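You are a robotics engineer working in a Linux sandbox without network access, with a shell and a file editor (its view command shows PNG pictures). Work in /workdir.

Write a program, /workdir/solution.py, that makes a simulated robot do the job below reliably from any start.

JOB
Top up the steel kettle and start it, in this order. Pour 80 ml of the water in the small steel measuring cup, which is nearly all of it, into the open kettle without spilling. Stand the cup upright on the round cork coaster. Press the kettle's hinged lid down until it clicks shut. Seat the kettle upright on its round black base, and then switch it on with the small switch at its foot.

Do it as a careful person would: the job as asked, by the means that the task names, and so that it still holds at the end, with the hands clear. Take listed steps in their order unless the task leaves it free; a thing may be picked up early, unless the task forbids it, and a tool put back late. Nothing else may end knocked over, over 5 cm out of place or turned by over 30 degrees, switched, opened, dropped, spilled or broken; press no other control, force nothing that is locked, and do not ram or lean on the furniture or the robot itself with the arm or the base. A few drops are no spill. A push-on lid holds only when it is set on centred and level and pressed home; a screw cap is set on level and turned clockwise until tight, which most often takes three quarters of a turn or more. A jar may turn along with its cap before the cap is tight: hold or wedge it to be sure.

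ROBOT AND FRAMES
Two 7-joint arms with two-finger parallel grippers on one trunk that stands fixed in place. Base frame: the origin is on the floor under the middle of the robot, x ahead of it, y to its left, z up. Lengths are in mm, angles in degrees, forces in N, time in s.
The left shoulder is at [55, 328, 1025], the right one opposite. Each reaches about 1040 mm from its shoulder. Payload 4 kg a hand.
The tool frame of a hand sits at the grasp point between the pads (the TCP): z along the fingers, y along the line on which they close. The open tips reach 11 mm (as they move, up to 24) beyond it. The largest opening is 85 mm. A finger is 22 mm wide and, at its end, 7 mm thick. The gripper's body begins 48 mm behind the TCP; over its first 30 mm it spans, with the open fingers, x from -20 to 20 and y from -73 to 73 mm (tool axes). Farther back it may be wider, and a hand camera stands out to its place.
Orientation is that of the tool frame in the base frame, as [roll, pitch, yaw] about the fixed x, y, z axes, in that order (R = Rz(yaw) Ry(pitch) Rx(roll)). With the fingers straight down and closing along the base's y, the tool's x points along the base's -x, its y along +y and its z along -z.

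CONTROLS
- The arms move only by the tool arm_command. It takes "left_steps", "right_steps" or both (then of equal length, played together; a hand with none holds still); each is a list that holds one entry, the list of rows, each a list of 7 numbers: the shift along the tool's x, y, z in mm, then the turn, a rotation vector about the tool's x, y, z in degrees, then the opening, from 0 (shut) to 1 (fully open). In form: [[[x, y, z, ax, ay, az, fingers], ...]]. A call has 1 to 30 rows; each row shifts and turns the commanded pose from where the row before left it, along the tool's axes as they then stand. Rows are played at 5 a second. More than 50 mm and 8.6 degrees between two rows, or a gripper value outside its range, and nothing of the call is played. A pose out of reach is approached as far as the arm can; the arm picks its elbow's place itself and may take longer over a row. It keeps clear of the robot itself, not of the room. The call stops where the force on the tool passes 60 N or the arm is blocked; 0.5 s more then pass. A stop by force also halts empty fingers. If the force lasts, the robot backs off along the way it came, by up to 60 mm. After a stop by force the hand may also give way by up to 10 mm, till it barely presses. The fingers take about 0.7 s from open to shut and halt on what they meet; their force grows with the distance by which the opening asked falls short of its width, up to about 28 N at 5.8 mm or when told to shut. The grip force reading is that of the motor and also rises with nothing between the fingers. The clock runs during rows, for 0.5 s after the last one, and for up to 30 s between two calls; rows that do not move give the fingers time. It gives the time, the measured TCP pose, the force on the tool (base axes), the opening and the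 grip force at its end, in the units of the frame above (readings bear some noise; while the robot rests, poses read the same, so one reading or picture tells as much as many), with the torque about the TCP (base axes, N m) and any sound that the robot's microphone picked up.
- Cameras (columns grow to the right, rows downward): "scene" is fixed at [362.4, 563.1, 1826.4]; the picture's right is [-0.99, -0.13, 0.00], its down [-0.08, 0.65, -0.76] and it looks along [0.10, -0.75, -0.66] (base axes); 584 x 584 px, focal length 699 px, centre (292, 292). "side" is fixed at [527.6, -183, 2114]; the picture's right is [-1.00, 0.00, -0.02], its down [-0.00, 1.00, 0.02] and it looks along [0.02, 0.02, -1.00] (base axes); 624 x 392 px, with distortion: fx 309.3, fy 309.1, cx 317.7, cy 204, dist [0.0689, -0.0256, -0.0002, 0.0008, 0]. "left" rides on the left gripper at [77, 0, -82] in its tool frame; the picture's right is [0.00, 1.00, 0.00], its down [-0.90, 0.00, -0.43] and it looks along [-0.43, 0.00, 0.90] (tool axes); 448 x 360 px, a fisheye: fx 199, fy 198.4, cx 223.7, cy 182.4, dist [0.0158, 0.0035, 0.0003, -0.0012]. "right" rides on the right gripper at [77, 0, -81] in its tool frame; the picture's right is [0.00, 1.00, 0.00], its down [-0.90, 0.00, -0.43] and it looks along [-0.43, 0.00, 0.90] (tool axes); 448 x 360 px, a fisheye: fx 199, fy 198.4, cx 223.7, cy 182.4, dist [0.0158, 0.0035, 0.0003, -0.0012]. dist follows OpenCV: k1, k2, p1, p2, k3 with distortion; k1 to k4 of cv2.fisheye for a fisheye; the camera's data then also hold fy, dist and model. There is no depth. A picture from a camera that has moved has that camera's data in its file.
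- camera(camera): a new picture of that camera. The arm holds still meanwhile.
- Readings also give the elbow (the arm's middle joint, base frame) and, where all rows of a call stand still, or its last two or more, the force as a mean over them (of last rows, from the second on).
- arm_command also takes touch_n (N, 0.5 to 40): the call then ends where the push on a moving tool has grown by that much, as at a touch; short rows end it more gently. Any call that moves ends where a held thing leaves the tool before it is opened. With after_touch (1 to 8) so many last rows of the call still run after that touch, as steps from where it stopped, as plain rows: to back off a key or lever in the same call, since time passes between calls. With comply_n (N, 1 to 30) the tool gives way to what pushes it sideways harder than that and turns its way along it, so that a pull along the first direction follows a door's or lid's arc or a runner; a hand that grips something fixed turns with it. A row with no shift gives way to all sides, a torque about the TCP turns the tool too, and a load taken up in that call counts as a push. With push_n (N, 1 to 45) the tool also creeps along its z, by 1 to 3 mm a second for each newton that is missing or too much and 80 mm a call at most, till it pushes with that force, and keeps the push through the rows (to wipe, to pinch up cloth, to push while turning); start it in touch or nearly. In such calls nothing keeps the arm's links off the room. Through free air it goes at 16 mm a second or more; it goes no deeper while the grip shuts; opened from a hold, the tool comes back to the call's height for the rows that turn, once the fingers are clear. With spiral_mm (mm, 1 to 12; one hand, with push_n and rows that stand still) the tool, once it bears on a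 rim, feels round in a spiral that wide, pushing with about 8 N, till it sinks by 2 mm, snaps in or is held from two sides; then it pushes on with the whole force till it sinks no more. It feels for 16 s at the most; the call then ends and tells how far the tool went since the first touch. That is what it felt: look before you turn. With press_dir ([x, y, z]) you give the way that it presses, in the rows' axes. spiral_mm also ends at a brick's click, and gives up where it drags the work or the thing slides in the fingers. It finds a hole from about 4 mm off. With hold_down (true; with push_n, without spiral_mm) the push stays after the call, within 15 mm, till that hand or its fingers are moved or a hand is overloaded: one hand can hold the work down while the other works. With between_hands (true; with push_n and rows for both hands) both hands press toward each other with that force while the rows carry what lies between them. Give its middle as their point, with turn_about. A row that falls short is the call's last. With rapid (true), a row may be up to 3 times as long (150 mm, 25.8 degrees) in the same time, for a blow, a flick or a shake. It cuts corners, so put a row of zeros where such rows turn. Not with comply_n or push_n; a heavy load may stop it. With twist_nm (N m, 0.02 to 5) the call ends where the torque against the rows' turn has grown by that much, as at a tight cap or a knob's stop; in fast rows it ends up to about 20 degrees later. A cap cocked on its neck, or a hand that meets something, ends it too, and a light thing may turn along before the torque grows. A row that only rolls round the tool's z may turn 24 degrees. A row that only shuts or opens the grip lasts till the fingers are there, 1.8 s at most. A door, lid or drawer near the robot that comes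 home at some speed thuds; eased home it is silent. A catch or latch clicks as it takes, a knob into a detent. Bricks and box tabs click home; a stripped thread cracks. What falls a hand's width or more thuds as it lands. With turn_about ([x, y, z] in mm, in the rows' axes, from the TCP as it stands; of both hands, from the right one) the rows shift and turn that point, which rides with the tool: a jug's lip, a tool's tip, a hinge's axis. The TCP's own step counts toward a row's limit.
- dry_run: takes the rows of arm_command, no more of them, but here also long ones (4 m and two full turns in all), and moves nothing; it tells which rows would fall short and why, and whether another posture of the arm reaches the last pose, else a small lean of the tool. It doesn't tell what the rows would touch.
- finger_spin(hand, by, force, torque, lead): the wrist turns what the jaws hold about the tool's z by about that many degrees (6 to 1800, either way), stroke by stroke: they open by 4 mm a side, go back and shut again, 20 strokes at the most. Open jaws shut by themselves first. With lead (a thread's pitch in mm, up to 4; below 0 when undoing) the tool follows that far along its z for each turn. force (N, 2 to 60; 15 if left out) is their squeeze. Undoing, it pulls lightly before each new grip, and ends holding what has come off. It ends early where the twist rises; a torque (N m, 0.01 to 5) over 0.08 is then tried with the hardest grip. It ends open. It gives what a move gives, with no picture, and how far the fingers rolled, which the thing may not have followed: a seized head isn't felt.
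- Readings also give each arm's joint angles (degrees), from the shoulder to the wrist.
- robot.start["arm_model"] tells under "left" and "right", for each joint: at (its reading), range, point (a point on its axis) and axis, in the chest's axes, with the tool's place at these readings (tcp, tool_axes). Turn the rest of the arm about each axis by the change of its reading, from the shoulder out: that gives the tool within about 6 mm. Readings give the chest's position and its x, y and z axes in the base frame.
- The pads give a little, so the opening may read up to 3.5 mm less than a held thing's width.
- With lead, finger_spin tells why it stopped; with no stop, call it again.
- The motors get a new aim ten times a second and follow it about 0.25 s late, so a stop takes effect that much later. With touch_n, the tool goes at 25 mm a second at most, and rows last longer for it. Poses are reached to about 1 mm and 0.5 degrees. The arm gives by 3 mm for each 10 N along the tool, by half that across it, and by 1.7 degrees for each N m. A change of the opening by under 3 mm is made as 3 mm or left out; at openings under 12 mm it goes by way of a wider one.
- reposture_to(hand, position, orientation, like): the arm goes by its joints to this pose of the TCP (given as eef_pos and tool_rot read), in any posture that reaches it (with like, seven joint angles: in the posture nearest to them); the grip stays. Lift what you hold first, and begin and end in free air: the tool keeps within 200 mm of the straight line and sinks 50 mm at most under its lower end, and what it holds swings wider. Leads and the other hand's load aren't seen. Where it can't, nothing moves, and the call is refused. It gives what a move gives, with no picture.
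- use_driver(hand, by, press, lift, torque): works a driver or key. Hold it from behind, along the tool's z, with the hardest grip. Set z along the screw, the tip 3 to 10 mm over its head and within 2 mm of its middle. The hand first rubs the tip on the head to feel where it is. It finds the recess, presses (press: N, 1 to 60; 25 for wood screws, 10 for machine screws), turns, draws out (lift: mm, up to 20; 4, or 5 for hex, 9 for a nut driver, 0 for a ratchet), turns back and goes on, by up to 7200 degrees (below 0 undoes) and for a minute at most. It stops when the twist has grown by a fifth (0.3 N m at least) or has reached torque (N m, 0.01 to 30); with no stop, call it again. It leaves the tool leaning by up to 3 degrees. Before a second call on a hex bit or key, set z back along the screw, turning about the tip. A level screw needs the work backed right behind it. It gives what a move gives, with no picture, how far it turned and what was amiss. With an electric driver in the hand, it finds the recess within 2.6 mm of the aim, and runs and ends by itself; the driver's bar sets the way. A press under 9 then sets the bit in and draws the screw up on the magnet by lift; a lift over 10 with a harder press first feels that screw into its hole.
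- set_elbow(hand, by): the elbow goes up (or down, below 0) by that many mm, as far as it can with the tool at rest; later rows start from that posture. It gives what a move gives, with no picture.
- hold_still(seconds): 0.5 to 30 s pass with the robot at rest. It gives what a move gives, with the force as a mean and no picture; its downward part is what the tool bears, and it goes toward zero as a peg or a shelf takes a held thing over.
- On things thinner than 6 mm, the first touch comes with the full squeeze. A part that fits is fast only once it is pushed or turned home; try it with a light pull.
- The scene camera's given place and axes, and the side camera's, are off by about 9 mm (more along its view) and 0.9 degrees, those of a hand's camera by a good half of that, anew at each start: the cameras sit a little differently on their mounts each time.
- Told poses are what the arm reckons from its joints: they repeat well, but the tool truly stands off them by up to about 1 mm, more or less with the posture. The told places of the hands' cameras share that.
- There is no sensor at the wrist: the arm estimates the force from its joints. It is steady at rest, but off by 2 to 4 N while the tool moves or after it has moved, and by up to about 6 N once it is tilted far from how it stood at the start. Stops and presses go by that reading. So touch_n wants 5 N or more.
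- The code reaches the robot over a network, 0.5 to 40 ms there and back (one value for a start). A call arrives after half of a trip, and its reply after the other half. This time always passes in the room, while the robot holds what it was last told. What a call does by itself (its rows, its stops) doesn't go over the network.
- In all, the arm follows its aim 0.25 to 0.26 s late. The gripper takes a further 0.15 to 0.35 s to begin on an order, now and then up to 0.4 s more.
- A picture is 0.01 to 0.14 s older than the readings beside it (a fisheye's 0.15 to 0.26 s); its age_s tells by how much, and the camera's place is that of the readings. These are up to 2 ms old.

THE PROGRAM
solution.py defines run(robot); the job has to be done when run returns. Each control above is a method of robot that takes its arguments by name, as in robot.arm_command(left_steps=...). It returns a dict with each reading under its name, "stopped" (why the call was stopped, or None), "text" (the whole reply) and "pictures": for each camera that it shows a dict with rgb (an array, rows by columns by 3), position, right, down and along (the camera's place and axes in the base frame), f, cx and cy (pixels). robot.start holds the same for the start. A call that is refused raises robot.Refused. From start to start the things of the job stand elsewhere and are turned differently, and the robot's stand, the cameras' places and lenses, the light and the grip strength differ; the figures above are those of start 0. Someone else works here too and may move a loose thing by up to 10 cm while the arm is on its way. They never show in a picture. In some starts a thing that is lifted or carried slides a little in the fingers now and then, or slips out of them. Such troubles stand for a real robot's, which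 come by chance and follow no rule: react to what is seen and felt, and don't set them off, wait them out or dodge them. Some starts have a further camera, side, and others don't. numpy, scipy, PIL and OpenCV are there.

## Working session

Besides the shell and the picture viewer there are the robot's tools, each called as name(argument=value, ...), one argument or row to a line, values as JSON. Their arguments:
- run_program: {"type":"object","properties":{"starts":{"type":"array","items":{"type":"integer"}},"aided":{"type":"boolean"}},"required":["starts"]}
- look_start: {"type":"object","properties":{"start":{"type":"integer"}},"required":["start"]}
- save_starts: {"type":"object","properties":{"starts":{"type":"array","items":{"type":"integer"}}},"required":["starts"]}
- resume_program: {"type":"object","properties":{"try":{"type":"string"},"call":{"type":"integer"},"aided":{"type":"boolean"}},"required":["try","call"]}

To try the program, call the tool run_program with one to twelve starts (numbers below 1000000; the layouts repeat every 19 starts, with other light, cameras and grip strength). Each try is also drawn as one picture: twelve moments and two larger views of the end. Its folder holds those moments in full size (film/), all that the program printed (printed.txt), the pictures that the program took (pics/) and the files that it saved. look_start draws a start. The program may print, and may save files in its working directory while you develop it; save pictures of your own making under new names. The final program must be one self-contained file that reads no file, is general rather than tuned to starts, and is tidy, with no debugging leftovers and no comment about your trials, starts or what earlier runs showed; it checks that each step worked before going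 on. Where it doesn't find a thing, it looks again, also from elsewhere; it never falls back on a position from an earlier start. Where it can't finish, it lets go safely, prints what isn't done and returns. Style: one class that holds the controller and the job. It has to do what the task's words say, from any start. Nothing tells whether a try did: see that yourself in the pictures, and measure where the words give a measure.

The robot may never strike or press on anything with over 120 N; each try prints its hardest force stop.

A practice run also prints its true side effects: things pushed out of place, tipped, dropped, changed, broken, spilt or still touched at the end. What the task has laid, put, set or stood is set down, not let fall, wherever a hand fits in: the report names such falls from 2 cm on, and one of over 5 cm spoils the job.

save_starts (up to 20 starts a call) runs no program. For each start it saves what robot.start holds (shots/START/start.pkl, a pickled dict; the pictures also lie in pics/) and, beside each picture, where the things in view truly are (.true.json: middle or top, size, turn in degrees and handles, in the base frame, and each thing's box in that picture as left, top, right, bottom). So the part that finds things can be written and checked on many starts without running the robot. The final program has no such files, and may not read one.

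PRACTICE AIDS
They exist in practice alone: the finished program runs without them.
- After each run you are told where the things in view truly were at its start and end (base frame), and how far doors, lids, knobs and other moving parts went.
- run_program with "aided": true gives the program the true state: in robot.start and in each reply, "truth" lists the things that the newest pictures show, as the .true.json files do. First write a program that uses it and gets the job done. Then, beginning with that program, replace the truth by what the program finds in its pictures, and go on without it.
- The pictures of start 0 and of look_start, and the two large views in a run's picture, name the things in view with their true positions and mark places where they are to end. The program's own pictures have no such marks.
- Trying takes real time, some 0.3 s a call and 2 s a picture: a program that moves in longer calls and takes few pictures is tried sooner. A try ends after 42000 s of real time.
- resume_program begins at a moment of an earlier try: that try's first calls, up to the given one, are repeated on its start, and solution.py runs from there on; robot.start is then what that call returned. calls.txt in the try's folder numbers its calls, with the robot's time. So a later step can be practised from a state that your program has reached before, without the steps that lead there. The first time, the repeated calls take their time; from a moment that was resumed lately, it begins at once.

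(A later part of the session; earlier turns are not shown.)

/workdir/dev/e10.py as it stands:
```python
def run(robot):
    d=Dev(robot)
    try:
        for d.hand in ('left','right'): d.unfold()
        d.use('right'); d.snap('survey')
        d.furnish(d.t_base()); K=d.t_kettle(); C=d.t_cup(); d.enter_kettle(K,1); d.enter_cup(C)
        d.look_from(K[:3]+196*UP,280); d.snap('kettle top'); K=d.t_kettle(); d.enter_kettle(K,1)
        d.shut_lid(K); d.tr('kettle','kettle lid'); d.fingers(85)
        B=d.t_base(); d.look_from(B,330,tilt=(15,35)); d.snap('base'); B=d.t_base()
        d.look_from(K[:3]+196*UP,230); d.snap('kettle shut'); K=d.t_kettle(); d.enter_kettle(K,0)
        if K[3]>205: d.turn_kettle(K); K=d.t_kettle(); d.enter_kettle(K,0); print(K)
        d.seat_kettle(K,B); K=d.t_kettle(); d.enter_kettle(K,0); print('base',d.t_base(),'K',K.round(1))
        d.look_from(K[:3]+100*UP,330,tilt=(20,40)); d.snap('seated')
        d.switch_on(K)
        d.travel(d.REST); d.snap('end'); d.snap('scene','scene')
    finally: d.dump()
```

```bash
cd /workdir && cat dev/mk.sh && wc -l dev/p/*.py dev/e10.py && cat dev/p/a_head.py dev/p/b_motion.py
```

```text
#!/bin/bash
cd /workdir/dev; cat p/a_head.py p/b_motion.py $(ls p/c_*.py 2>/dev/null) p/d_job.py p/z_dev.py $1 > ../solution.py
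   48 dev/p/a_head.py
  230 dev/p/b_motion.py
  307 dev/p/d_job.py
   54 dev/p/z_dev.py
   16 dev/e10.py
  655 total
"""Top up the kettle from the measuring cup, shut it, seat it on its base and switch it on."""
import cv2
import numpy as np
from scipy.optimize import brentq, least_squares
from scipy.spatial.transform import Rotation

UP = np.array([0.0, 0.0, 1.0])
DOWN = np.diag([1.0, -1.0, -1.0, 1.0])  # turns an upright frame into a hand that points down


def heading(degrees):
    angle = np.radians(degrees)
    return np.stack([np.cos(angle), np.sin(angle), np.zeros_like(angle)], -1)


def bearing(vector):
    return np.degrees(np.arctan2(vector[1], vector[0]))


def wrap(degrees):
    return (degrees + 180.0) % 360.0 - 180.0


def place(point, azimuth=0.0, tilt=0.0, toward=0.0):
    """Six numbers for a frame at a point, with x along an azimuth, tipped toward a heading."""
    point = np.asarray(point, float)
    parts = np.broadcast_arrays(point[..., 0], point[..., 1], point[..., 2], azimuth, tilt, toward)
    return np.stack(parts, -1)


def matrix(places):
    """The 4 x 4 transforms of places."""
    flat = places.reshape(-1, 6)
    angles = np.column_stack([flat[:, 5], flat[:, 4], flat[:, 3] - flat[:, 5]])
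    result = np.tile(np.eye(4), (len(flat), 1, 1))
    result[:, :3, :3] = Rotation.from_euler("ZYZ", angles, degrees=True).as_matrix()
    result[:, :3, 3] = flat[:, :3]
    return result.reshape(places.shape[:-1] + (4, 4))


def frame(*args):
    return matrix(place(*args))


def apply(transform, points):
    return points @ np.swapaxes(transform[..., :3, :3], -1, -2) + transform[..., None, :3, 3]


class KettleJob:
    """The left hand pours and puts the cup away; the right one shuts, seats and starts the kettle."""

    COUNTER = 914.0
    REST = np.array([0.0, -33.0, 0.0, 97.0, 0.0, 72.0, 0.0])
    SURVEY = np.array([REST, [8, -10, 0, 74, 0, 82, -60], [33, -12, 0, 76, 0, 85, 50]])
    # Balls (x, y, z, radius) that cover the hand behind its fingers, in the tool frame.
    HAND = np.array([[0, 40, -62, 24], [0, -40, -62, 24], [0, 0, -105, 44], [0, 0, -160, 45],
                     [0, 0, -230, 47], [80, 0, -92, 26], [48, 0, -125, 26], [52, 0, -180, 34],
                     [52, 0, -235, 34], [-42, 0, -130, 28]], float)

    def __init__(self, robot):
        self.robot = robot
        self.reading = robot.start
        self.random = np.random.default_rng(0)
        self.opening = {"left": 85.0, "right": 85.0}
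        self.mount = {}
        for self.hand in self.opening:
            self.mount[self.hand] = np.linalg.inv(self.pose()) @ self.viewpoint(robot.start["pictures"][self.hand])
        self.solids = {}
        self.setup()

    # ---------------------------------------------------------------- controls

    def call(self, control, **arguments):
        self.reading = {**self.reading, **getattr(self.robot, control)(**arguments)}
        return self.reading

    def read(self, name):
        return np.array(self.reading[f"{self.hand}_{name}"], float)

    def pose(self):
        result = np.eye(4)
        result[:3, :3] = Rotation.from_euler("xyz", self.read("tool_rot"), degrees=True).as_matrix()
        result[:3, 3] = self.read("eef_pos")
        return result

    def move(self, poses, speed=150.0, turning=35.0, **feel):
        """Moves the tool through poses at mm/s and deg/s; tells whether it went without a stop."""
        now, rows = self.pose(), []
        for goal in np.reshape(poses, (-1, 4, 4)):
            turn = Rotation.from_matrix(now[:3, :3].T @ goal[:3, :3]).as_rotvec(degrees=True)
            shift = goal[:3, 3] - now[:3, 3]
            count = int(5 * max(np.linalg.norm(shift) / speed, np.linalg.norm(turn) / turning)) + 1
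            axes = now[:3, :3]
            for _ in range(count):
                rows.append([*(shift @ axes / count), *(turn / count), self.opening[self.hand] / 85])
                axes = axes @ Rotation.from_rotvec(turn / count, degrees=True).as_matrix()
            now = goal
        for part in np.array_split(np.array(rows), (len(rows) + 29) // 30):
            if self.call("arm_command", **{self.hand + "_steps": [part.tolist()]}, **feel)["stopped"]:
                return False
        return True

    def shift(self, offset, speed=100.0, **feel):
        return self.move(frame(offset) @ self.pose(), speed, **feel)

    def follow(self, places, grip, speed=120.0, turning=30.0, **feel):
        """Moves a thing that the tool holds by grip through places."""
        poses = matrix(self.between(places, speed / 5, turning / 5)) @ grip
        return self.move(poses, min(speed * 2, 240), min(turning * 2, 42), **feel)

    def fingers(self, opening):
        """Sets the opening and returns the width that the fingers reach."""
        self.opening[self.hand] = opening
        self.call("arm_command", **{self.hand + "_steps": [[[0.0] * 6 + [opening / 85]]]})
        return self.read("grip_width")

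    def reposture(self, posture):
        goal = self.forward(posture)[0]
        angles = Rotation.from_matrix(goal[:3, :3]).as_euler("xyz", degrees=True)
        self.call("reposture_to", hand=self.hand, position=goal[:3, 3].tolist(),
                  orientation=angles.tolist(), like=posture.tolist())
        if self.reading["stopped"]:
            raise RuntimeError("the arm was stopped on its way")

    def swing(self, posture):
        """Goes straight through joint space, in stages short enough to leave the way no choice."""
        start = self.read("joint angles")
        for stage in np.linspace(start, posture, int(np.abs(posture - start).max() / 60) + 2)[1:]:
            self.reposture(stage)

    def travel(self, posture):
        """Takes the empty hand to a posture: directly, by way of rest, or after drawing back first."""
        for _ in range(3):
            here = self.read("joint angles")
            ways = np.linspace([here, here, self.REST], [posture, self.REST, posture], 40, axis=1)
            direct, out, back = self.strain(ways)
            ends = self.strain(np.array([[here], [posture]])).max()
            print('   travel',np.round([direct,out,back,ends],2))
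            if min(direct, out) < ends + 0.4:
                break
            self.move(frame(25 * UP) @ self.pose() @ frame(-50 * UP))
        if direct > ends + 0.15 and direct > max(out, back):
            self.swing(self.REST)
        self.swing(posture)

    def use(self, hand):
        """Makes this the working hand, and puts the other one to rest."""
        if hand != self.hand and np.abs(self.read("joint angles") - self.REST).max() > 5:
            self.travel(self.REST)
        self.hand = hand
        side = -330 if hand == "left" else 330
        self.block("resting hand", (-240, side - 80, 1240), (350, side + 80, 1600))
        self.block("resting arm", (-240, side - 60, 0), (130, side + 60, 1600))

    # ---------------------------------------------------------------- planning

    def forward(self, postures):
        """The tool's pose and each joint's point and axis, for any array of postures."""
        model, chest = self.robot.start["arm_model"][self.hand], np.array(self.robot.start["chest position"])
        angles = np.radians(postures - model["at"])[..., None, None]
        turn, offset = np.eye(3), np.zeros(postures.shape[:-1] + (3,))
        points, axes = [], []
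        for i, (pivot, axis) in enumerate(zip(model["point"] + chest, np.array(model["axis"]))):
            points.append(turn @ pivot + offset)
            axes.append(turn @ axis + 0 * offset)
            cross, angle = np.cross(np.eye(3), axis / np.linalg.norm(axis)), angles[..., i, :, :]
            turn = turn @ (np.eye(3) + np.sin(angle) * cross + (1 - np.cos(angle)) * (cross @ cross))
            offset = points[-1] - turn @ pivot
        pose = np.tile(np.eye(4), postures.shape[:-1] + (1, 1))
        pose[..., :3, :3] = turn @ np.transpose(model["tool_axes"])
        pose[..., :3, 3] = turn @ (model["tcp"] + chest) + offset
        return pose, np.stack(points, -2), np.stack(axes, -2)

    def track(self, postures, goals, rounds):
        """Draws postures to goal poses with the least joint motion, as the arm itself does."""
        for _ in range(rounds):
            pose, points, axes = self.forward(postures)
            twist = Rotation.from_matrix(goals[:, :3, :3] @ pose[:, :3, :3].swapaxes(1, 2)).as_rotvec()
            error = np.hstack([(goals[:, :3, 3] - pose[:, :3, 3]) / 1000, twist])
            lever = np.concatenate([np.cross(axes, (pose[:, None, :3, 3] - points) / 1000), axes], 2)
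            step = lever @ np.linalg.solve(lever.swapaxes(1, 2) @ lever + 2e-5 * np.eye(6), error[..., None])
            step = np.degrees(step[..., 0])
            postures = postures + step / np.maximum(1, np.abs(step).max(1, keepdims=True) / 35)
        return postures

    def block(self, name, low, high, within=np.eye(4), round_=False):
        """Enters a box, or the upright cylinder inside it, as something to keep clear of."""
        low, high = np.array(low, float), np.array(high, float)
        self.solids[name] = (np.linalg.inv(within @ frame((low + high) / 2)), (high - low) / 2, round_)

    def gaps(self, postures, touched=(), load=None, without=()):
        """The least gap to each solid along each row of postures.

        The fingers and the load (centres of balls in the tool frame) may meet the solids touched."""
        pose, points, _ = self.forward(postures)
        arm = [points[..., a, :] * (1 - s) + points[..., b, :] * s
               for a, b, s in ((1, 3, 0.6), (1, 3, 1.0), (3, 5, 0.35), (3, 5, 0.7), (3, 5, 1.0))]
        spread = self.opening[self.hand] / 2
        balls = np.vstack([self.HAND, [[0, side * (spread + out), z, size] for side in (-1, 1)
                                       for out, z, size in ((0, 12, 12), (8, -12, 14), (12, -36, 17))]])
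        parts = [np.stack(arm, -2), apply(pose, balls[:, :3])]
        radii = np.r_[[50.0] * len(arm), balls[:, 3]]
        if load is not None:
            parts.append(apply(pose, load[:, None]))
            radii = np.r_[radii, [12.0] * load.shape[1]]
        centres = np.concatenate(parts, -2).astype(np.float32)
        result = {}
        for name, (inverse, half, round_) in self.solids.items():
            if name.startswith(without):
                continue
            count = len(arm) + len(self.HAND) if name in touched else len(radii)
            inverse, half = inverse.astype(np.float32), half.astype(np.float32)
            x, y, z = np.abs(inverse[:3, :3] @ centres[..., :count, :].reshape(-1, 3).T + inverse[:3, 3:])
            out = [np.hypot(x, y) - half[0], z - half[2]] if round_ else [x - half[0], y - half[1], z - half[2]]
            gap = np.sqrt(sum(np.maximum(part, 0) ** 2 for part in out)) + np.minimum(np.max(out, 0), 0)
            result[name] = (gap.reshape(len(postures), -1, count) - radii[:count]).min((1, 2))
        return result

    def strain(self, postures, touched=(), load=None, without=()):
        """A cost for each row of postures that grows steeply as it meets a solid or a joint's limit."""
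        low, high = np.transpose(self.robot.start["arm_model"][self.hand]["range"])
        spare = np.minimum(postures - low, high - postures).min(1)
        spare[:, 3] = np.minimum(spare[:, 3], postures[..., 3].min(1) - 12)
        gaps = self.gaps(postures, touched, load, without)
        slack = np.column_stack([spare / 5] + [gap / 12 for gap in gaps.values()])
        return np.where(slack > 0, np.exp(-np.abs(slack)), 1 - 3 * slack).sum(1)

    @staticmethod
    def between(places, stride=45.0, turn=15.0):
        """Fills in a list of places, or of arrays of them, at even strides."""
        places = np.broadcast_arrays(*places)
        result = [places[0]]
        for start, end in zip(places, places[1:]):
            change = np.abs(end - start)
            count = max(np.linalg.norm(change[..., :3], axis=-1).max() / stride, change[..., 3:5].max() / turn)
            result.extend(np.linspace(start, end, int(count) + 2)[1:])
        return np.stack(result, -2)

    def plan(self, route, ranges, touched=(), load=None, without=(), from_here=False):
        """Searches the ranges of a route's free choices, and the posture to begin it in.

        route(*choices) gives places, the tool's pose within them and a cost of its own;
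        load holds points within those places. Returns the choices and the first posture."""
        low, high = np.array(ranges, float).T
        choices = self.random.uniform(low, high, (800, len(low)))
        seeds = self.REST + self.random.uniform(-1, 1, (800, 7)) * [80, 20, 80, 0, 90, 80, 175] + [0, 50, 0, 0, 0, -30, 0]
        for spread in (0.15, 0.08, 0.04, 0.0):
            places, grip, cost = route(*choices.T)
            grip = np.broadcast_to(grip, (len(choices), 4, 4))
            poses = matrix(self.between(places) + np.zeros((len(choices), 1, 1))) @ grip[:, None]
            if from_here:
                postures = [self.track(np.tile(self.read("joint angles"), (len(choices), 1)), poses[:, 0], 2)]
            else:
                postures = [wrap(self.track(seeds, poses[:, 0], 14))]
                cost = cost + self.strain(np.linspace(self.REST, postures[0], 24, axis=1))
            for goals in poses.swapaxes(0, 1)[1:]:
                postures.append(self.track(postures[-1], goals, 2))
            postures = np.stack(postures, 1)
            carried = None if load is None else apply(np.linalg.inv(grip), load)
            miss = np.abs(self.forward(postures)[0] - poses)[..., :3, :] * [60, 60, 60, 1]
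            travel = np.abs(np.diff(postures, axis=1)).sum((1, 2)) + np.abs(postures[:, 0] - self.REST).sum(1)
            cost = cost + self.strain(postures, touched, carried, without) + miss.max((1, 2, 3)) / 10 + travel / 3000
            parents = np.repeat(np.argsort(cost)[:20], 12)
            self.debug(spread, cost[parents[0]], choices[parents[0]], postures[parents[:1]], touched, None if carried is None else carried[parents[:1]], without)
            noise = self.random.normal(0, spread, (len(parents), len(low) + 7))
            noise[::12] = 0
            choices = np.clip(choices[parents] + noise[:, 7:] * (high - low), low, high)
            seeds = postures[parents, 0] + noise[:, :7] * 150
        if cost.min() > 4:
            raise RuntimeError("no clear way was found")
        return choices[0], seeds[0]

    @staticmethod
    def viewpoint(picture):
        result = np.eye(4)
        result[:3] = np.column_stack([picture[key] for key in ("right", "down", "along", "position")])
        return result
```

```bash
cd /workdir && cat dev/p/d_job.py dev/p/z_dev.py dev/e10.py dev/e8.py
```

```text
    # ---------------------------------------------------------------- surroundings

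    def furnish(self, base):
        """Keep-out zones: the counter, what stands along it, and the wall cabinets."""
        x, y, top, far = base[0], base[1], self.COUNTER, 2000.0
        self.block("counter", (x - 430, -far, 0), (far, far, top))
        self.block("left appliances", (x - 135, y + 92, 0), (far, far, top + 170))
        self.block("right appliances", (x - 90, -far, 0), (far, y - 125, top + 200))
        self.block("far left", (x - 370, y + 800, 0), (far, far, top + 90))
        self.block("corner", (-far, -far, 0), (far, y - 315, top + 375))
        self.block("wall cabinets", (x - 190, -far, top + 630), (far, far, 3000))
        self.block("mast", (-200, -110, 0), (110, 110, 3000))

    def enter_kettle(self, kettle, lid_open):
        within = matrix(kettle)
        self.block("kettle foot", (-78, -78, 0), (78, 78, 90), within, True)
        self.block("kettle", (-69, -69, 0), (69, 69, 196), within, True)
        self.block("kettle handle", (60, -12, 25), (139, 12, 192), within)
        hinge = within @ frame((62, 0, 199), 0, 82 * lid_open, 0)
        self.block("kettle lid", (-118, -60, -8), (2, 60, 20), hinge, True)

    def enter_cup(self, cup):
        self.block("cup", (-39, -39, -52), (39, 39, 0), matrix(cup), True)
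        self.block("cup handle", (39, -9, -4), (126, 9, 0), matrix(cup))

    def forget(self, *names):
        for name in names:
            self.solids.pop(name, None)

    def unfold(self):
        """Takes the hand up and back from the counter, then to rest."""
        self.shift(130 * UP)
        self.shift((300 - self.read("eef_pos")[0]) * heading(0))
        self.reposture(self.REST)

    def look_from(self, point, distance, tilt=(0, 15), toward=(120, 240), roll=(-70, 70)):
        """Brings the hand's camera to a distance from a point, looking at it."""
        grip = frame(distance * UP, -90) @ DOWN @ np.linalg.inv(self.mount[self.hand])
        _, posture = self.plan(lambda *angles: ([place(point, *angles)], grip, 0), [roll, tilt, toward])
        self.travel(posture)

    # ---------------------------------------------------------------- the cup

    CUP_POINTS = np.array([[*(27 * heading(a)[:2]), z] for a in range(0, 360, 45) for z in (-12, -40)]
                          + [[x, 0, -2] for x in (95, 115)])

    def cup_grip(self, lean, radius, camera=180):
        return frame(np.multiply.outer(radius, heading(0)) - 2 * UP, camera, lean, 0) @ DOWN

    def turn_cup(self, cup):
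        """Turns the cup where it stands, so that its handle points to the left hand."""
        self.use("right")
        self.fingers(45)

        def route(azimuth, way, camera, lean):
            azimuth = cup[3] + wrap(azimuth - cup[3])
            azimuth = azimuth - 360 * np.sign(azimuth - cup[3]) * (way > 0.8)
            above = cup[:3] + 75 * UP
            return ([place(above, cup[3]), cup, place(cup[:3], azimuth), place(above, azimuth)],
                    self.cup_grip(lean, 66, 180 * np.round(camera)), (lean / 30) ** 2 + ((azimuth % 360 - 95) / 60) ** 2)

        choices, posture = self.plan(route, [(75, 125), (0, 1), (0, 1), (-15, 15)], ("counter",), self.CUP_POINTS, "cup")
        (above, down, turned, clear), grip, _ = route(*choices)
        self.enter_cup(cup)
        self.travel(posture)
        self.snap("turn hover")
        self.follow([above, down], grip, touch_n=12)
        print("turn grip", self.fingers(0))
        self.follow([down, down + place(2 * UP), turned + place(2 * UP), turned], grip, turning=25)
        self.fingers(45)
        self.snap("turned")
        self.follow([turned, clear], grip)

    def tipped(self, kettle, azimuth, toward, aside, tilt):
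        """The cup's place when it is tipped by tilt with its lip over the kettle's opening."""
        lean = np.radians(tilt)
        lip = kettle[:3] - 14 * heading(toward) - np.multiply.outer(aside, heading(kettle[3]))
        lip = lip + UP * (196 + 10 + 52 * max(np.cos(lean), 0.2))
        return place(lip - 39 * (np.cos(lean) * heading(toward) - np.sin(lean) * UP), azimuth, tilt, toward)

    POUR_RANGES = [(50, 170), (70, 130), (5, 20), (20, 140)]

    def pouring_way(self, cup, kettle, azimuth, lip, aside, side):
        """From where the cup is, up beside the kettle, level to over its opening, and tipping."""
        toward = azimuth + lip
        tipping = [self.tipped(kettle, azimuth, toward, aside, tilt) for tilt in (0, 40, 85)]
        beside = kettle[:3] + 150 * heading(side)
        beside[..., 2] = tipping[0][..., 2]
        above = cup[:3] + UP * max(0.0, self.COUNTER + 110 - cup[2])
        return [place(cup[:3], cup[3], 0, toward), place(above, cup[3], 0, toward),
                place(beside, azimuth, 0, toward)] + tipping

    def take_cup(self, cup, kettle):
        self.use("left")
        self.fingers(45)

        def route(lean, *pour):
            way = self.pouring_way(cup, kettle, *pour)
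            return [way[1]] + way, self.cup_grip(lean, 76), ((lean - 56) / 30) ** 2

        (lean, *_), posture = self.plan(route, [(40, 64)] + self.POUR_RANGES, ("counter",), self.CUP_POINTS, "cup")
        grip = self.cup_grip(lean, 76)
        self.enter_cup(cup)
        self.travel(posture)
        self.forget("cup", "cup handle")
        self.snap("cup hover")
        self.follow([cup + place(58 * UP), cup], grip, touch_n=12)
        self.snap("cup open")
        print("cup grip", self.fingers(0))
        self.snap("cup grip")
        self.follow([cup, cup + place(15 * UP)], grip, 40)
        self.call("hold_still", seconds=1.5)
        self.snap("cup lifted")
        return grip

    def held(self, grip):
        """The place of a thing that the tool holds about upright."""
        pose = self.pose() @ np.linalg.inv(grip)
        return place(pose[:3, 3], bearing(pose[:3, 0]) % 360)

    def pour(self, grip, kettle, last):
        cup = self.held(grip)
        choices, _ = self.plan(lambda *pour: (self.pouring_way(cup, kettle, *pour), grip, 0), self.POUR_RANGES,
                               ("counter",), self.CUP_POINTS, from_here=True)
        way = self.pouring_way(cup, kettle, *choices)
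        azimuth, lip, aside, _ = choices

        def tip(start, end, turning):
            tilts = np.linspace(start, end, int(abs(end - start) / 8) + 2)
            self.follow([self.tipped(kettle, azimuth, azimuth + lip, aside, t) for t in tilts], grip, turning=turning)

        self.follow(way[:3], grip, 80, 20)
        self.snap("beside")
        self.follow(way[2:4], grip, 80, 20)
        self.snap("over")
        tip(0, 25, 15)
        tip(25, last, 6)
        tip(last, last, 6)
        self.call("hold_still", seconds=4)
        self.snap("poured")
        tip(last, 0, 20)
        self.follow([way[3], way[2]], grip, 80, 20)
        self.call("hold_still", seconds=1)
        self.snap("after")

    def put_cup(self, grip, coaster):
        cup = self.held(grip)

        def route(azimuth):
            down = place(coaster + 52 * UP, azimuth)
            clear = down + place(55 * UP)
            return [cup, down + place(90 * UP), down, clear], grip, 0

        choices, _ = self.plan(route, [(30, 200)], ("counter",), self.CUP_POINTS, from_here=True)
        (start, above, down, clear), _, _ = route(*choices)
        self.follow([start, above], grip)
        self.snap("over coaster")
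        self.follow([above, down + place(8 * UP)], grip, 60)
        self.follow([down + place(8 * UP), down - place(0.5 * UP)], grip, 10, touch_n=6)
        self.snap("on coaster")
        self.fingers(45)
        self.follow([down, clear], grip, 60)
        self.snap("left on coaster")

    # ---------------------------------------------------------------- the kettle

    TIP = frame(24 * UP) @ DOWN  # the tool's pose when its shut fingertips are at a place

    def press(self, force):
        """Presses straight down with growing force until something clicks."""
        for limit in force:
            self.shift(-30 * UP, 8, touch_n=limit)
            self.show("press")
            if "click" in self.reading["text"]:
                return True
        return False

    def shut_lid(self, kettle):
        self.use("right")
        self.fingers(0)

        def route(roll, lean, upright, side):
            toward = kettle[3] + side
            spots = [(115, 335, lean), (100, 297, lean), (12, 292, lean), (0, 275, upright), (-13, 240, upright)]
            way = [place(kettle[:3] + r * heading(kettle[3]) + z * UP, toward + 180 + roll, tilt, toward)
                   for r, z, tilt in spots]
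            return way, self.TIP, (upright / 30) ** 2 + (side / 60) ** 2

        choices, posture = self.plan(route, [(-20, 20), (35, 55), (5, 35), (-45, 45)], ("kettle lid",))
        way = route(*choices)[0]
        self.travel(posture)
        self.snap("lid hover")
        self.follow(way[:2], self.TIP, 80)
        self.follow(way[1:3], self.TIP, 40)
        self.follow(way[2:], self.TIP, 80)
        self.snap("over knob")
        print("lid click", self.press((20, 32, 40)))
        self.snap("lid pressed")
        self.shift(60 * UP)
        self.snap("lid shut")
        self.enter_kettle(kettle, 0)

    KETTLE_POINTS = np.array([[*(r * heading(a)[:2]), z] for a in range(0, 360, 30) for r, z in ((66, 12), (52, 184))]
                             + [[*(113 * heading(-60)[:2]), 24], [127, 0, 70], [122, 0, 155]])

    def kettle_grip(self, skew, rise):
        """From the side across the handle: one finger in its loop, the other outside and lower down."""
        return (frame((124, 0, self.GZ), skew) @ frame(0 * UP, 0, rise, 90)
                @ frame(0 * UP, self.GA, 90, -90) @ frame(-4 * UP) @ DOWN)

    GZ, GA, GW = 112, 40, 64

    def turn_kettle(self, kettle):
        """Turns the kettle where it stands, so that its handle points to the robot."""
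        self.fingers(55)

        def route(azimuth, lean):
            above = kettle[:3] + 70 * UP
            return ([place(above, kettle[3]), kettle, place(kettle[:3], azimuth), place(above, azimuth)],
                    frame((98, 0, 182), 180, lean, 0) @ DOWN, ((azimuth - 178) / 30) ** 2)

        choices, posture = self.plan(route, [(165, 195), (5, 40)], ("counter",), self.KETTLE_POINTS, "kettle")
        (above, down, turned, clear), grip, _ = route(*choices)
        self.enter_kettle(kettle, 0)
        self.travel(posture)
        self.snap("kturn hover")
        self.follow([above, down], grip, touch_n=12)
        print("turn grip", self.fingers(0))
        self.follow([down, turned], grip, turning=20)
        self.fingers(55)
        self.follow([turned, clear], grip)
        self.snap("kturned")

    def carrying_way(self, kettle, base, azimuth, early):
        height = base[2] + 24
        lifted = place((*kettle[:2], height), kettle[3])
        way = [place((max(kettle[0], base[0] - back), base[1] - 4, height), kettle[3] + (azimuth - kettle[3]) * share)
               for back, share in ((230, early), (120, (1 + early) / 2))]
        return [kettle, lifted] + way + [place((*base[:2], height), azimuth), place(base, azimuth)]

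    def seat_kettle(self, kettle, base):
        self.use("right")
        self.fingers(85)

        def route(skew, rise, azimuth, early):
            back = np.concatenate([75 * heading(kettle[3] + skew - 90), np.zeros(np.shape(skew) + (3,))], -1)
            return ([kettle + back * 1.6 + place(110 * UP), kettle + back] + self.carrying_way(kettle, base, azimuth, early),
                    self.kettle_grip(skew, rise), (skew / 20) ** 2 + (rise / 20) ** 2 + ((azimuth - 222) / 20) ** 2)

        choices, posture = self.plan(route, [(-5, 12), (0, 8), (208, 232), (0, 1)], ("counter",), self.KETTLE_POINTS, ("kettle", "cup"))
        (above, before, *way), grip, _ = route(*choices)
        self.travel(posture)
        self.follow([above, before], grip)
        self.snap("kettle hover"); self.tr("kettle")
        self.follow([before, kettle], grip, touch_n=12)
        self.snap("kettle open"); self.inhand(grip)
        self.fingers(72)
        grip = frame(8 * UP) @ grip
        self.follow([kettle], grip, 30)
        print("kettle grip", self.fingers(self.GW), self.read("finger_force"))
        self.snap("kettle grip"); self.inhand(grip)
        self.follow(way[:2], grip, 20)
        self.follow(way[1:2], grip, 30)
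        self.show("lifted"); print(self.read("finger_force"))
        self.snap("kettle lifted"); self.inhand(grip)
        if self.truth['kettle']['tilt'] > 5 or self.truth['kettle']['foot_top_z'][0] < 940:
            self.snap('scene', 'scene')
            raise RuntimeError
        self.follow(way[1:4], grip, 70, 20)
        self.snap("kettle front"); self.inhand(grip)
        self.follow(way[3:5], grip, 70, 20)
        self.follow(way[4:5], grip, 20)
        self.show("over base")
        self.snap("over base"); self.inhand(grip)
        self.shift(-35 * UP, 10, touch_n=11)
        self.show("down")
        self.snap("on base"); self.inhand(grip)
        self.fingers(72)
        self.shift(-6 * UP, 20)
        self.fingers(85)
        self.snap("released"); self.inhand(grip)
        self.move(self.pose() @ frame(-75 * UP), 60)
        self.shift(90 * UP)
        self.snap("retreated"); self.tr("kettle")

    def switch_on(self, kettle):
        self.fingers(0)
        spot = kettle[:3] + 115 * heading(kettle[3] - 60) + 26 * UP

        def route(roll, lean, side):
            toward = kettle[3] - 60 + side
            away = 90 * (np.cos(np.radians(lean))[..., None] * UP + np.sin(np.radians(lean))[..., None] * heading(toward))
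            way = [place(spot + offset, toward + 180 + roll, lean, toward) for offset in (away + 14 * UP, 14 * UP, -10 * UP)]
            return way, self.TIP, ((lean - 35) / 40) ** 2

        choices, posture = self.plan(route, [(-180, 180), (15, 55), (-30, 40)], ("counter",))
        way = route(*choices)[0]
        self.travel(posture)
        self.snap("switch hover")
        self.follow(way[:2], self.TIP, 60)
        self.snap("over switch")
        print("switch click", self.press((8, 16, 26)))
        self.snap("switch pressed")
        self.tr("kettle switch", "kettle")
        self.follow(way[1::-1], self.TIP, 60)
        self.snap("switched")

import pickle, time
MODEL={'left': {'at': [-107.53, -17.41, -80.59, 89.83, -17.23, 92.9, -153.48], 'range': [[-175.0, 175.0], [-126.0, 126.0], [-175.0, 175.0], [2.0, 145.0], [-175.0, 175.0], [-117.0, 117.0], [-175.0, 175.0]], 'point': [[60.0, 330.0, -128.4], [54.9, 328.4, 0.0], [67.8, 266.4, 200.7], [89.5, 201.0, 399.6], [278.6, 288.4, 408.5], [373.4, 335.4, 414.0], [373.7, 335.2, 246.5]], 'axis': [[0.0, 0.0, -1.0], [-0.9535, -0.3013, 0.0], [0.0901, -0.2853, 0.9542], [-0.4395, 0.8484, 0.2951], [0.894, 0.4452, 0.0517], [-0.4457, 0.8952, -0.0008], [0.0014, -0.0002, -1.0]], 'slides': [False, False, False, False, False, False, False], 'tcp': [373.9, 335.2, 104.5], 'tool_axes': [[-1.0, 0.0009, -0.0014], [0.0009, 1.0, -0.0002], [0.0014, -0.0002, -1.0]]}, 'right': {'at': [80.68, -7.42, 74.21, 92.9, 7.11, 89.12, 173.21], 'range': [[-175.0, 175.0], [-126.0, 126.0], [-175.0, 175.0], [2.0, 145.0], [-175.0, 175.0], [-117.0, 117.0], [-175.0, 175.0]], 'point': [[60.0, -330.0, -128.4], [65.3, -330.9, 0.0], [67.2, -358.7, 208.6], [62.1, -379.3, 418.0], [268.3, -348.6, 415.7], [373.5, -336.1, 414.1], [373.5, -335.8, 246.6]], 'axis': [[0.0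, 0.0, 1.0], [-0.9868, 0.1619, 0.0], [0.0209, 0.1275, -0.9916], [-0.114, 0.9857, 0.1243], [-0.993, -0.1168, 0.0151], [-0.1168, 0.9932, 0.0006], [-0.0003, -0.0006, 1.0]], 'slides': [False, False, False, False, False, False, False], 'tcp': [373.6, -335.7, 104.6], 'tool_axes': [[-1.0, 0.0014, -0.0003], [0.0014, 1.0, 0.0006], [0.0003, 0.0006, -1.0]]}}
class Dev(KettleJob):
    def __init__(s,robot):
        import os
        if 'right' not in robot.start.get('pictures',{}) or 'left' not in robot.start.get('pictures',{}):
            st=dict(robot.start); st['pictures']={h:robot.camera(camera=h)['pictures'][h] for h in ('left','right')}
            if 'arm_model' not in st: st['arm_model']=MODEL
            robot.start=st
        super().__init__(robot)
    def setup(s):
        s.truth={}; s.shots=[]; s.note(s.robot.start); s.verbose=True
    def note(s,rep):
        tr=rep.get('truth')
        if tr:
            if isinstance(tr,dict): tr=tr.get('things',[])
            for t in tr: s.truth[t['name']]=t
    def call(s,control,**kw):
        r=super().call(control,**kw); s.note(r)
        if r.get('stopped'): print('  STOP',control,r['stopped'])
        for l in r['text'].split('\n'):
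            if 'heard' in l or 'reach' in l: print('  ',l)
        return r
    def debug(s,spread,cost,ch,q,touched,load,without):
        if spread<0.03 and s.verbose:
            g=s.gaps(q,touched,load,without)
            lim=np.array(s.robot.start['arm_model'][s.hand]['range']); sp=np.minimum(q-lim[:,0],lim[:,1]-q).min(1)[0]
            print('  plan cost %.2f'%cost,ch.round(0),'q0',q[0,0].round(),'spare',sp.min().round(),sp.argmin()+1,{k:round(float(v[0])) for k,v in g.items() if v[0]<35})
    def snap(s,tag='',cam=None):
        cam=cam or s.hand
        pic=s.call('camera',camera=cam)['pictures'][cam]
        tr=s.reading.get('truth') or []
        if isinstance(tr,dict): tr=tr.get('things',[])
        s.shots.append(dict(tag=tag,cam=cam,pic=pic,truth=dict(s.truth),seen=[t['name'] for t in tr],read={k:v for k,v in s.reading.items() if k not in('pictures','truth')}))
        return pic
    def dump(s): pickle.dump(s.shots,open('shots.pkl','wb'))
    def show(s,tag=''):
        l=s.reading;h=s.hand
        print(tag,'t',l['time_s'],'pos',l[h+'_eef_pos'],'F',l[h+'_wrist_force'],'T',l[h+'_ft_torque'],'w',l[h+'_grip_width'],'q',l[h+'_joint angles'])
    def tr(s,*names):
        for n in names:
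            t=s.truth.get(n)
            if t: print('    T',n,{k:t[k] for k in t if k in ('centre','yaw','tilt','foot_top_z','now','top')})
    def t_kettle(s):
        k=s.truth['kettle'];p=np.array(k['centre'])-31.5*heading(k['yaw']);p[2]=k['foot_top_z'][0];return place(p,k['yaw']%360)
    def t_cup(s):
        k=s.truth['measuring cup'];p=np.array(k['centre'])-43.5*heading(k['yaw']);p[2]=k['foot_top_z'][1];return place(p,k['yaw']%360)
    def t_base(s):
        b=s.truth['kettle base'];return np.array([*(b.get('top') or b['centre'])[:2],931.])
    def t_coaster(s):
        return np.array([*s.truth['cork coaster']['centre'][:2],919.])
    def inhand(s,grip):
        k=s.truth['kettle']; T=s.pose()@np.linalg.inv(grip); Ti=np.linalg.inv(T)
        print('    in hand',s.shots[-1]['tag'],'centre',(apply(Ti,np.array([k['centre']]))[0]-(31.5,0,98)).round(1),'dyaw',round(float(wrap(k['yaw']-bearing(T[:3,0]))),1),'tilt',k['tilt'],'foot',k['foot_top_z'][0],'w',s.read('grip_width'),'handtilt',round(np.degrees(np.arccos(min(1,T[2,2]))),1))
def run(robot):
    d=Dev(robot)
    try:
        for d.hand in ('left','right'): d.unfold()
        d.use('right'); d.snap('survey')
        d.furnish(d.t_base()); K=d.t_kettle(); C=d.t_cup(); d.enter_kettle(K,1); d.enter_cup(C)
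        d.look_from(K[:3]+196*UP,280); d.snap('kettle top'); K=d.t_kettle(); d.enter_kettle(K,1)
        d.shut_lid(K); d.tr('kettle','kettle lid'); d.fingers(85)
        B=d.t_base(); d.look_from(B,330,tilt=(15,35)); d.snap('base'); B=d.t_base()
        d.look_from(K[:3]+196*UP,230); d.snap('kettle shut'); K=d.t_kettle(); d.enter_kettle(K,0)
        if K[3]>205: d.turn_kettle(K); K=d.t_kettle(); d.enter_kettle(K,0); print(K)
        d.seat_kettle(K,B); K=d.t_kettle(); d.enter_kettle(K,0); print('base',d.t_base(),'K',K.round(1))
        d.look_from(K[:3]+100*UP,330,tilt=(20,40)); d.snap('seated')
        d.switch_on(K)
        d.travel(d.REST); d.snap('end'); d.snap('scene','scene')
    finally: d.dump()
DUMP=False; LAST=80
def run(robot):
    d=Dev(robot)
    try:
        for d.hand in ('left','right'): d.unfold()
        for h in ('left','right'):
            d.use(h)
            for i,q in enumerate(d.SURVEY):
                if i: d.swing(q)
                d.snap('survey')
        d.furnish(d.t_base()); K=d.t_kettle(); C=d.t_cup(); d.enter_kettle(K,1); d.enter_cup(C)
        d.look_from(K[:3]+196*UP,280); d.snap('kettle top'); K=d.t_kettle(); d.enter_kettle(K,1)
        d.look_from(C[:3],200,roll=(-120,120)); d.snap('cup top'); C=d.t_cup()
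        if abs(wrap(C[3]-115))>70: d.turn_cup(C); C=d.t_cup(); d.enter_cup(C)
        grip=d.take_cup(C,K)
        if DUMP:
            c=d.held(grip); up=c[:3]+60*UP
            d.follow([c,place(up,c[3],0,c[3]+90),place(up,c[3],105,c[3]+90)],grip); d.call('hold_still',seconds=3); d.follow([place(up,c[3],105,c[3]+90),place(up,c[3],0,c[3]+90)],grip); d.snap('empty')
        else: d.pour(grip,K,LAST)
        d.put_cup(grip,d.t_coaster()); d.tr('measuring cup','cork coaster'); d.enter_cup(d.t_cup())
        d.use('right'); d.look_from(K[:3]+196*UP,280); d.snap('kettle top2'); K=d.t_kettle(); d.enter_kettle(K,1)
        d.shut_lid(K); d.tr('kettle','kettle lid')
        B=d.t_base(); d.look_from(B,330,tilt=(15,35)); d.snap('base'); B=d.t_base()
        d.look_from(K[:3]+196*UP,230); d.snap('kettle shut'); K=d.t_kettle(); d.enter_kettle(K,0)
        d.seat_kettle(K,B); K=d.t_kettle(); d.enter_kettle(K,0); print('base',B,'K',K)
        d.look_from(K[:3]+100*UP,330,tilt=(20,40)); d.snap('seated')
        d.switch_on(K)
        d.travel(d.REST); d.snap('end'); d.snap('scene','scene')
    finally: d.dump()
```

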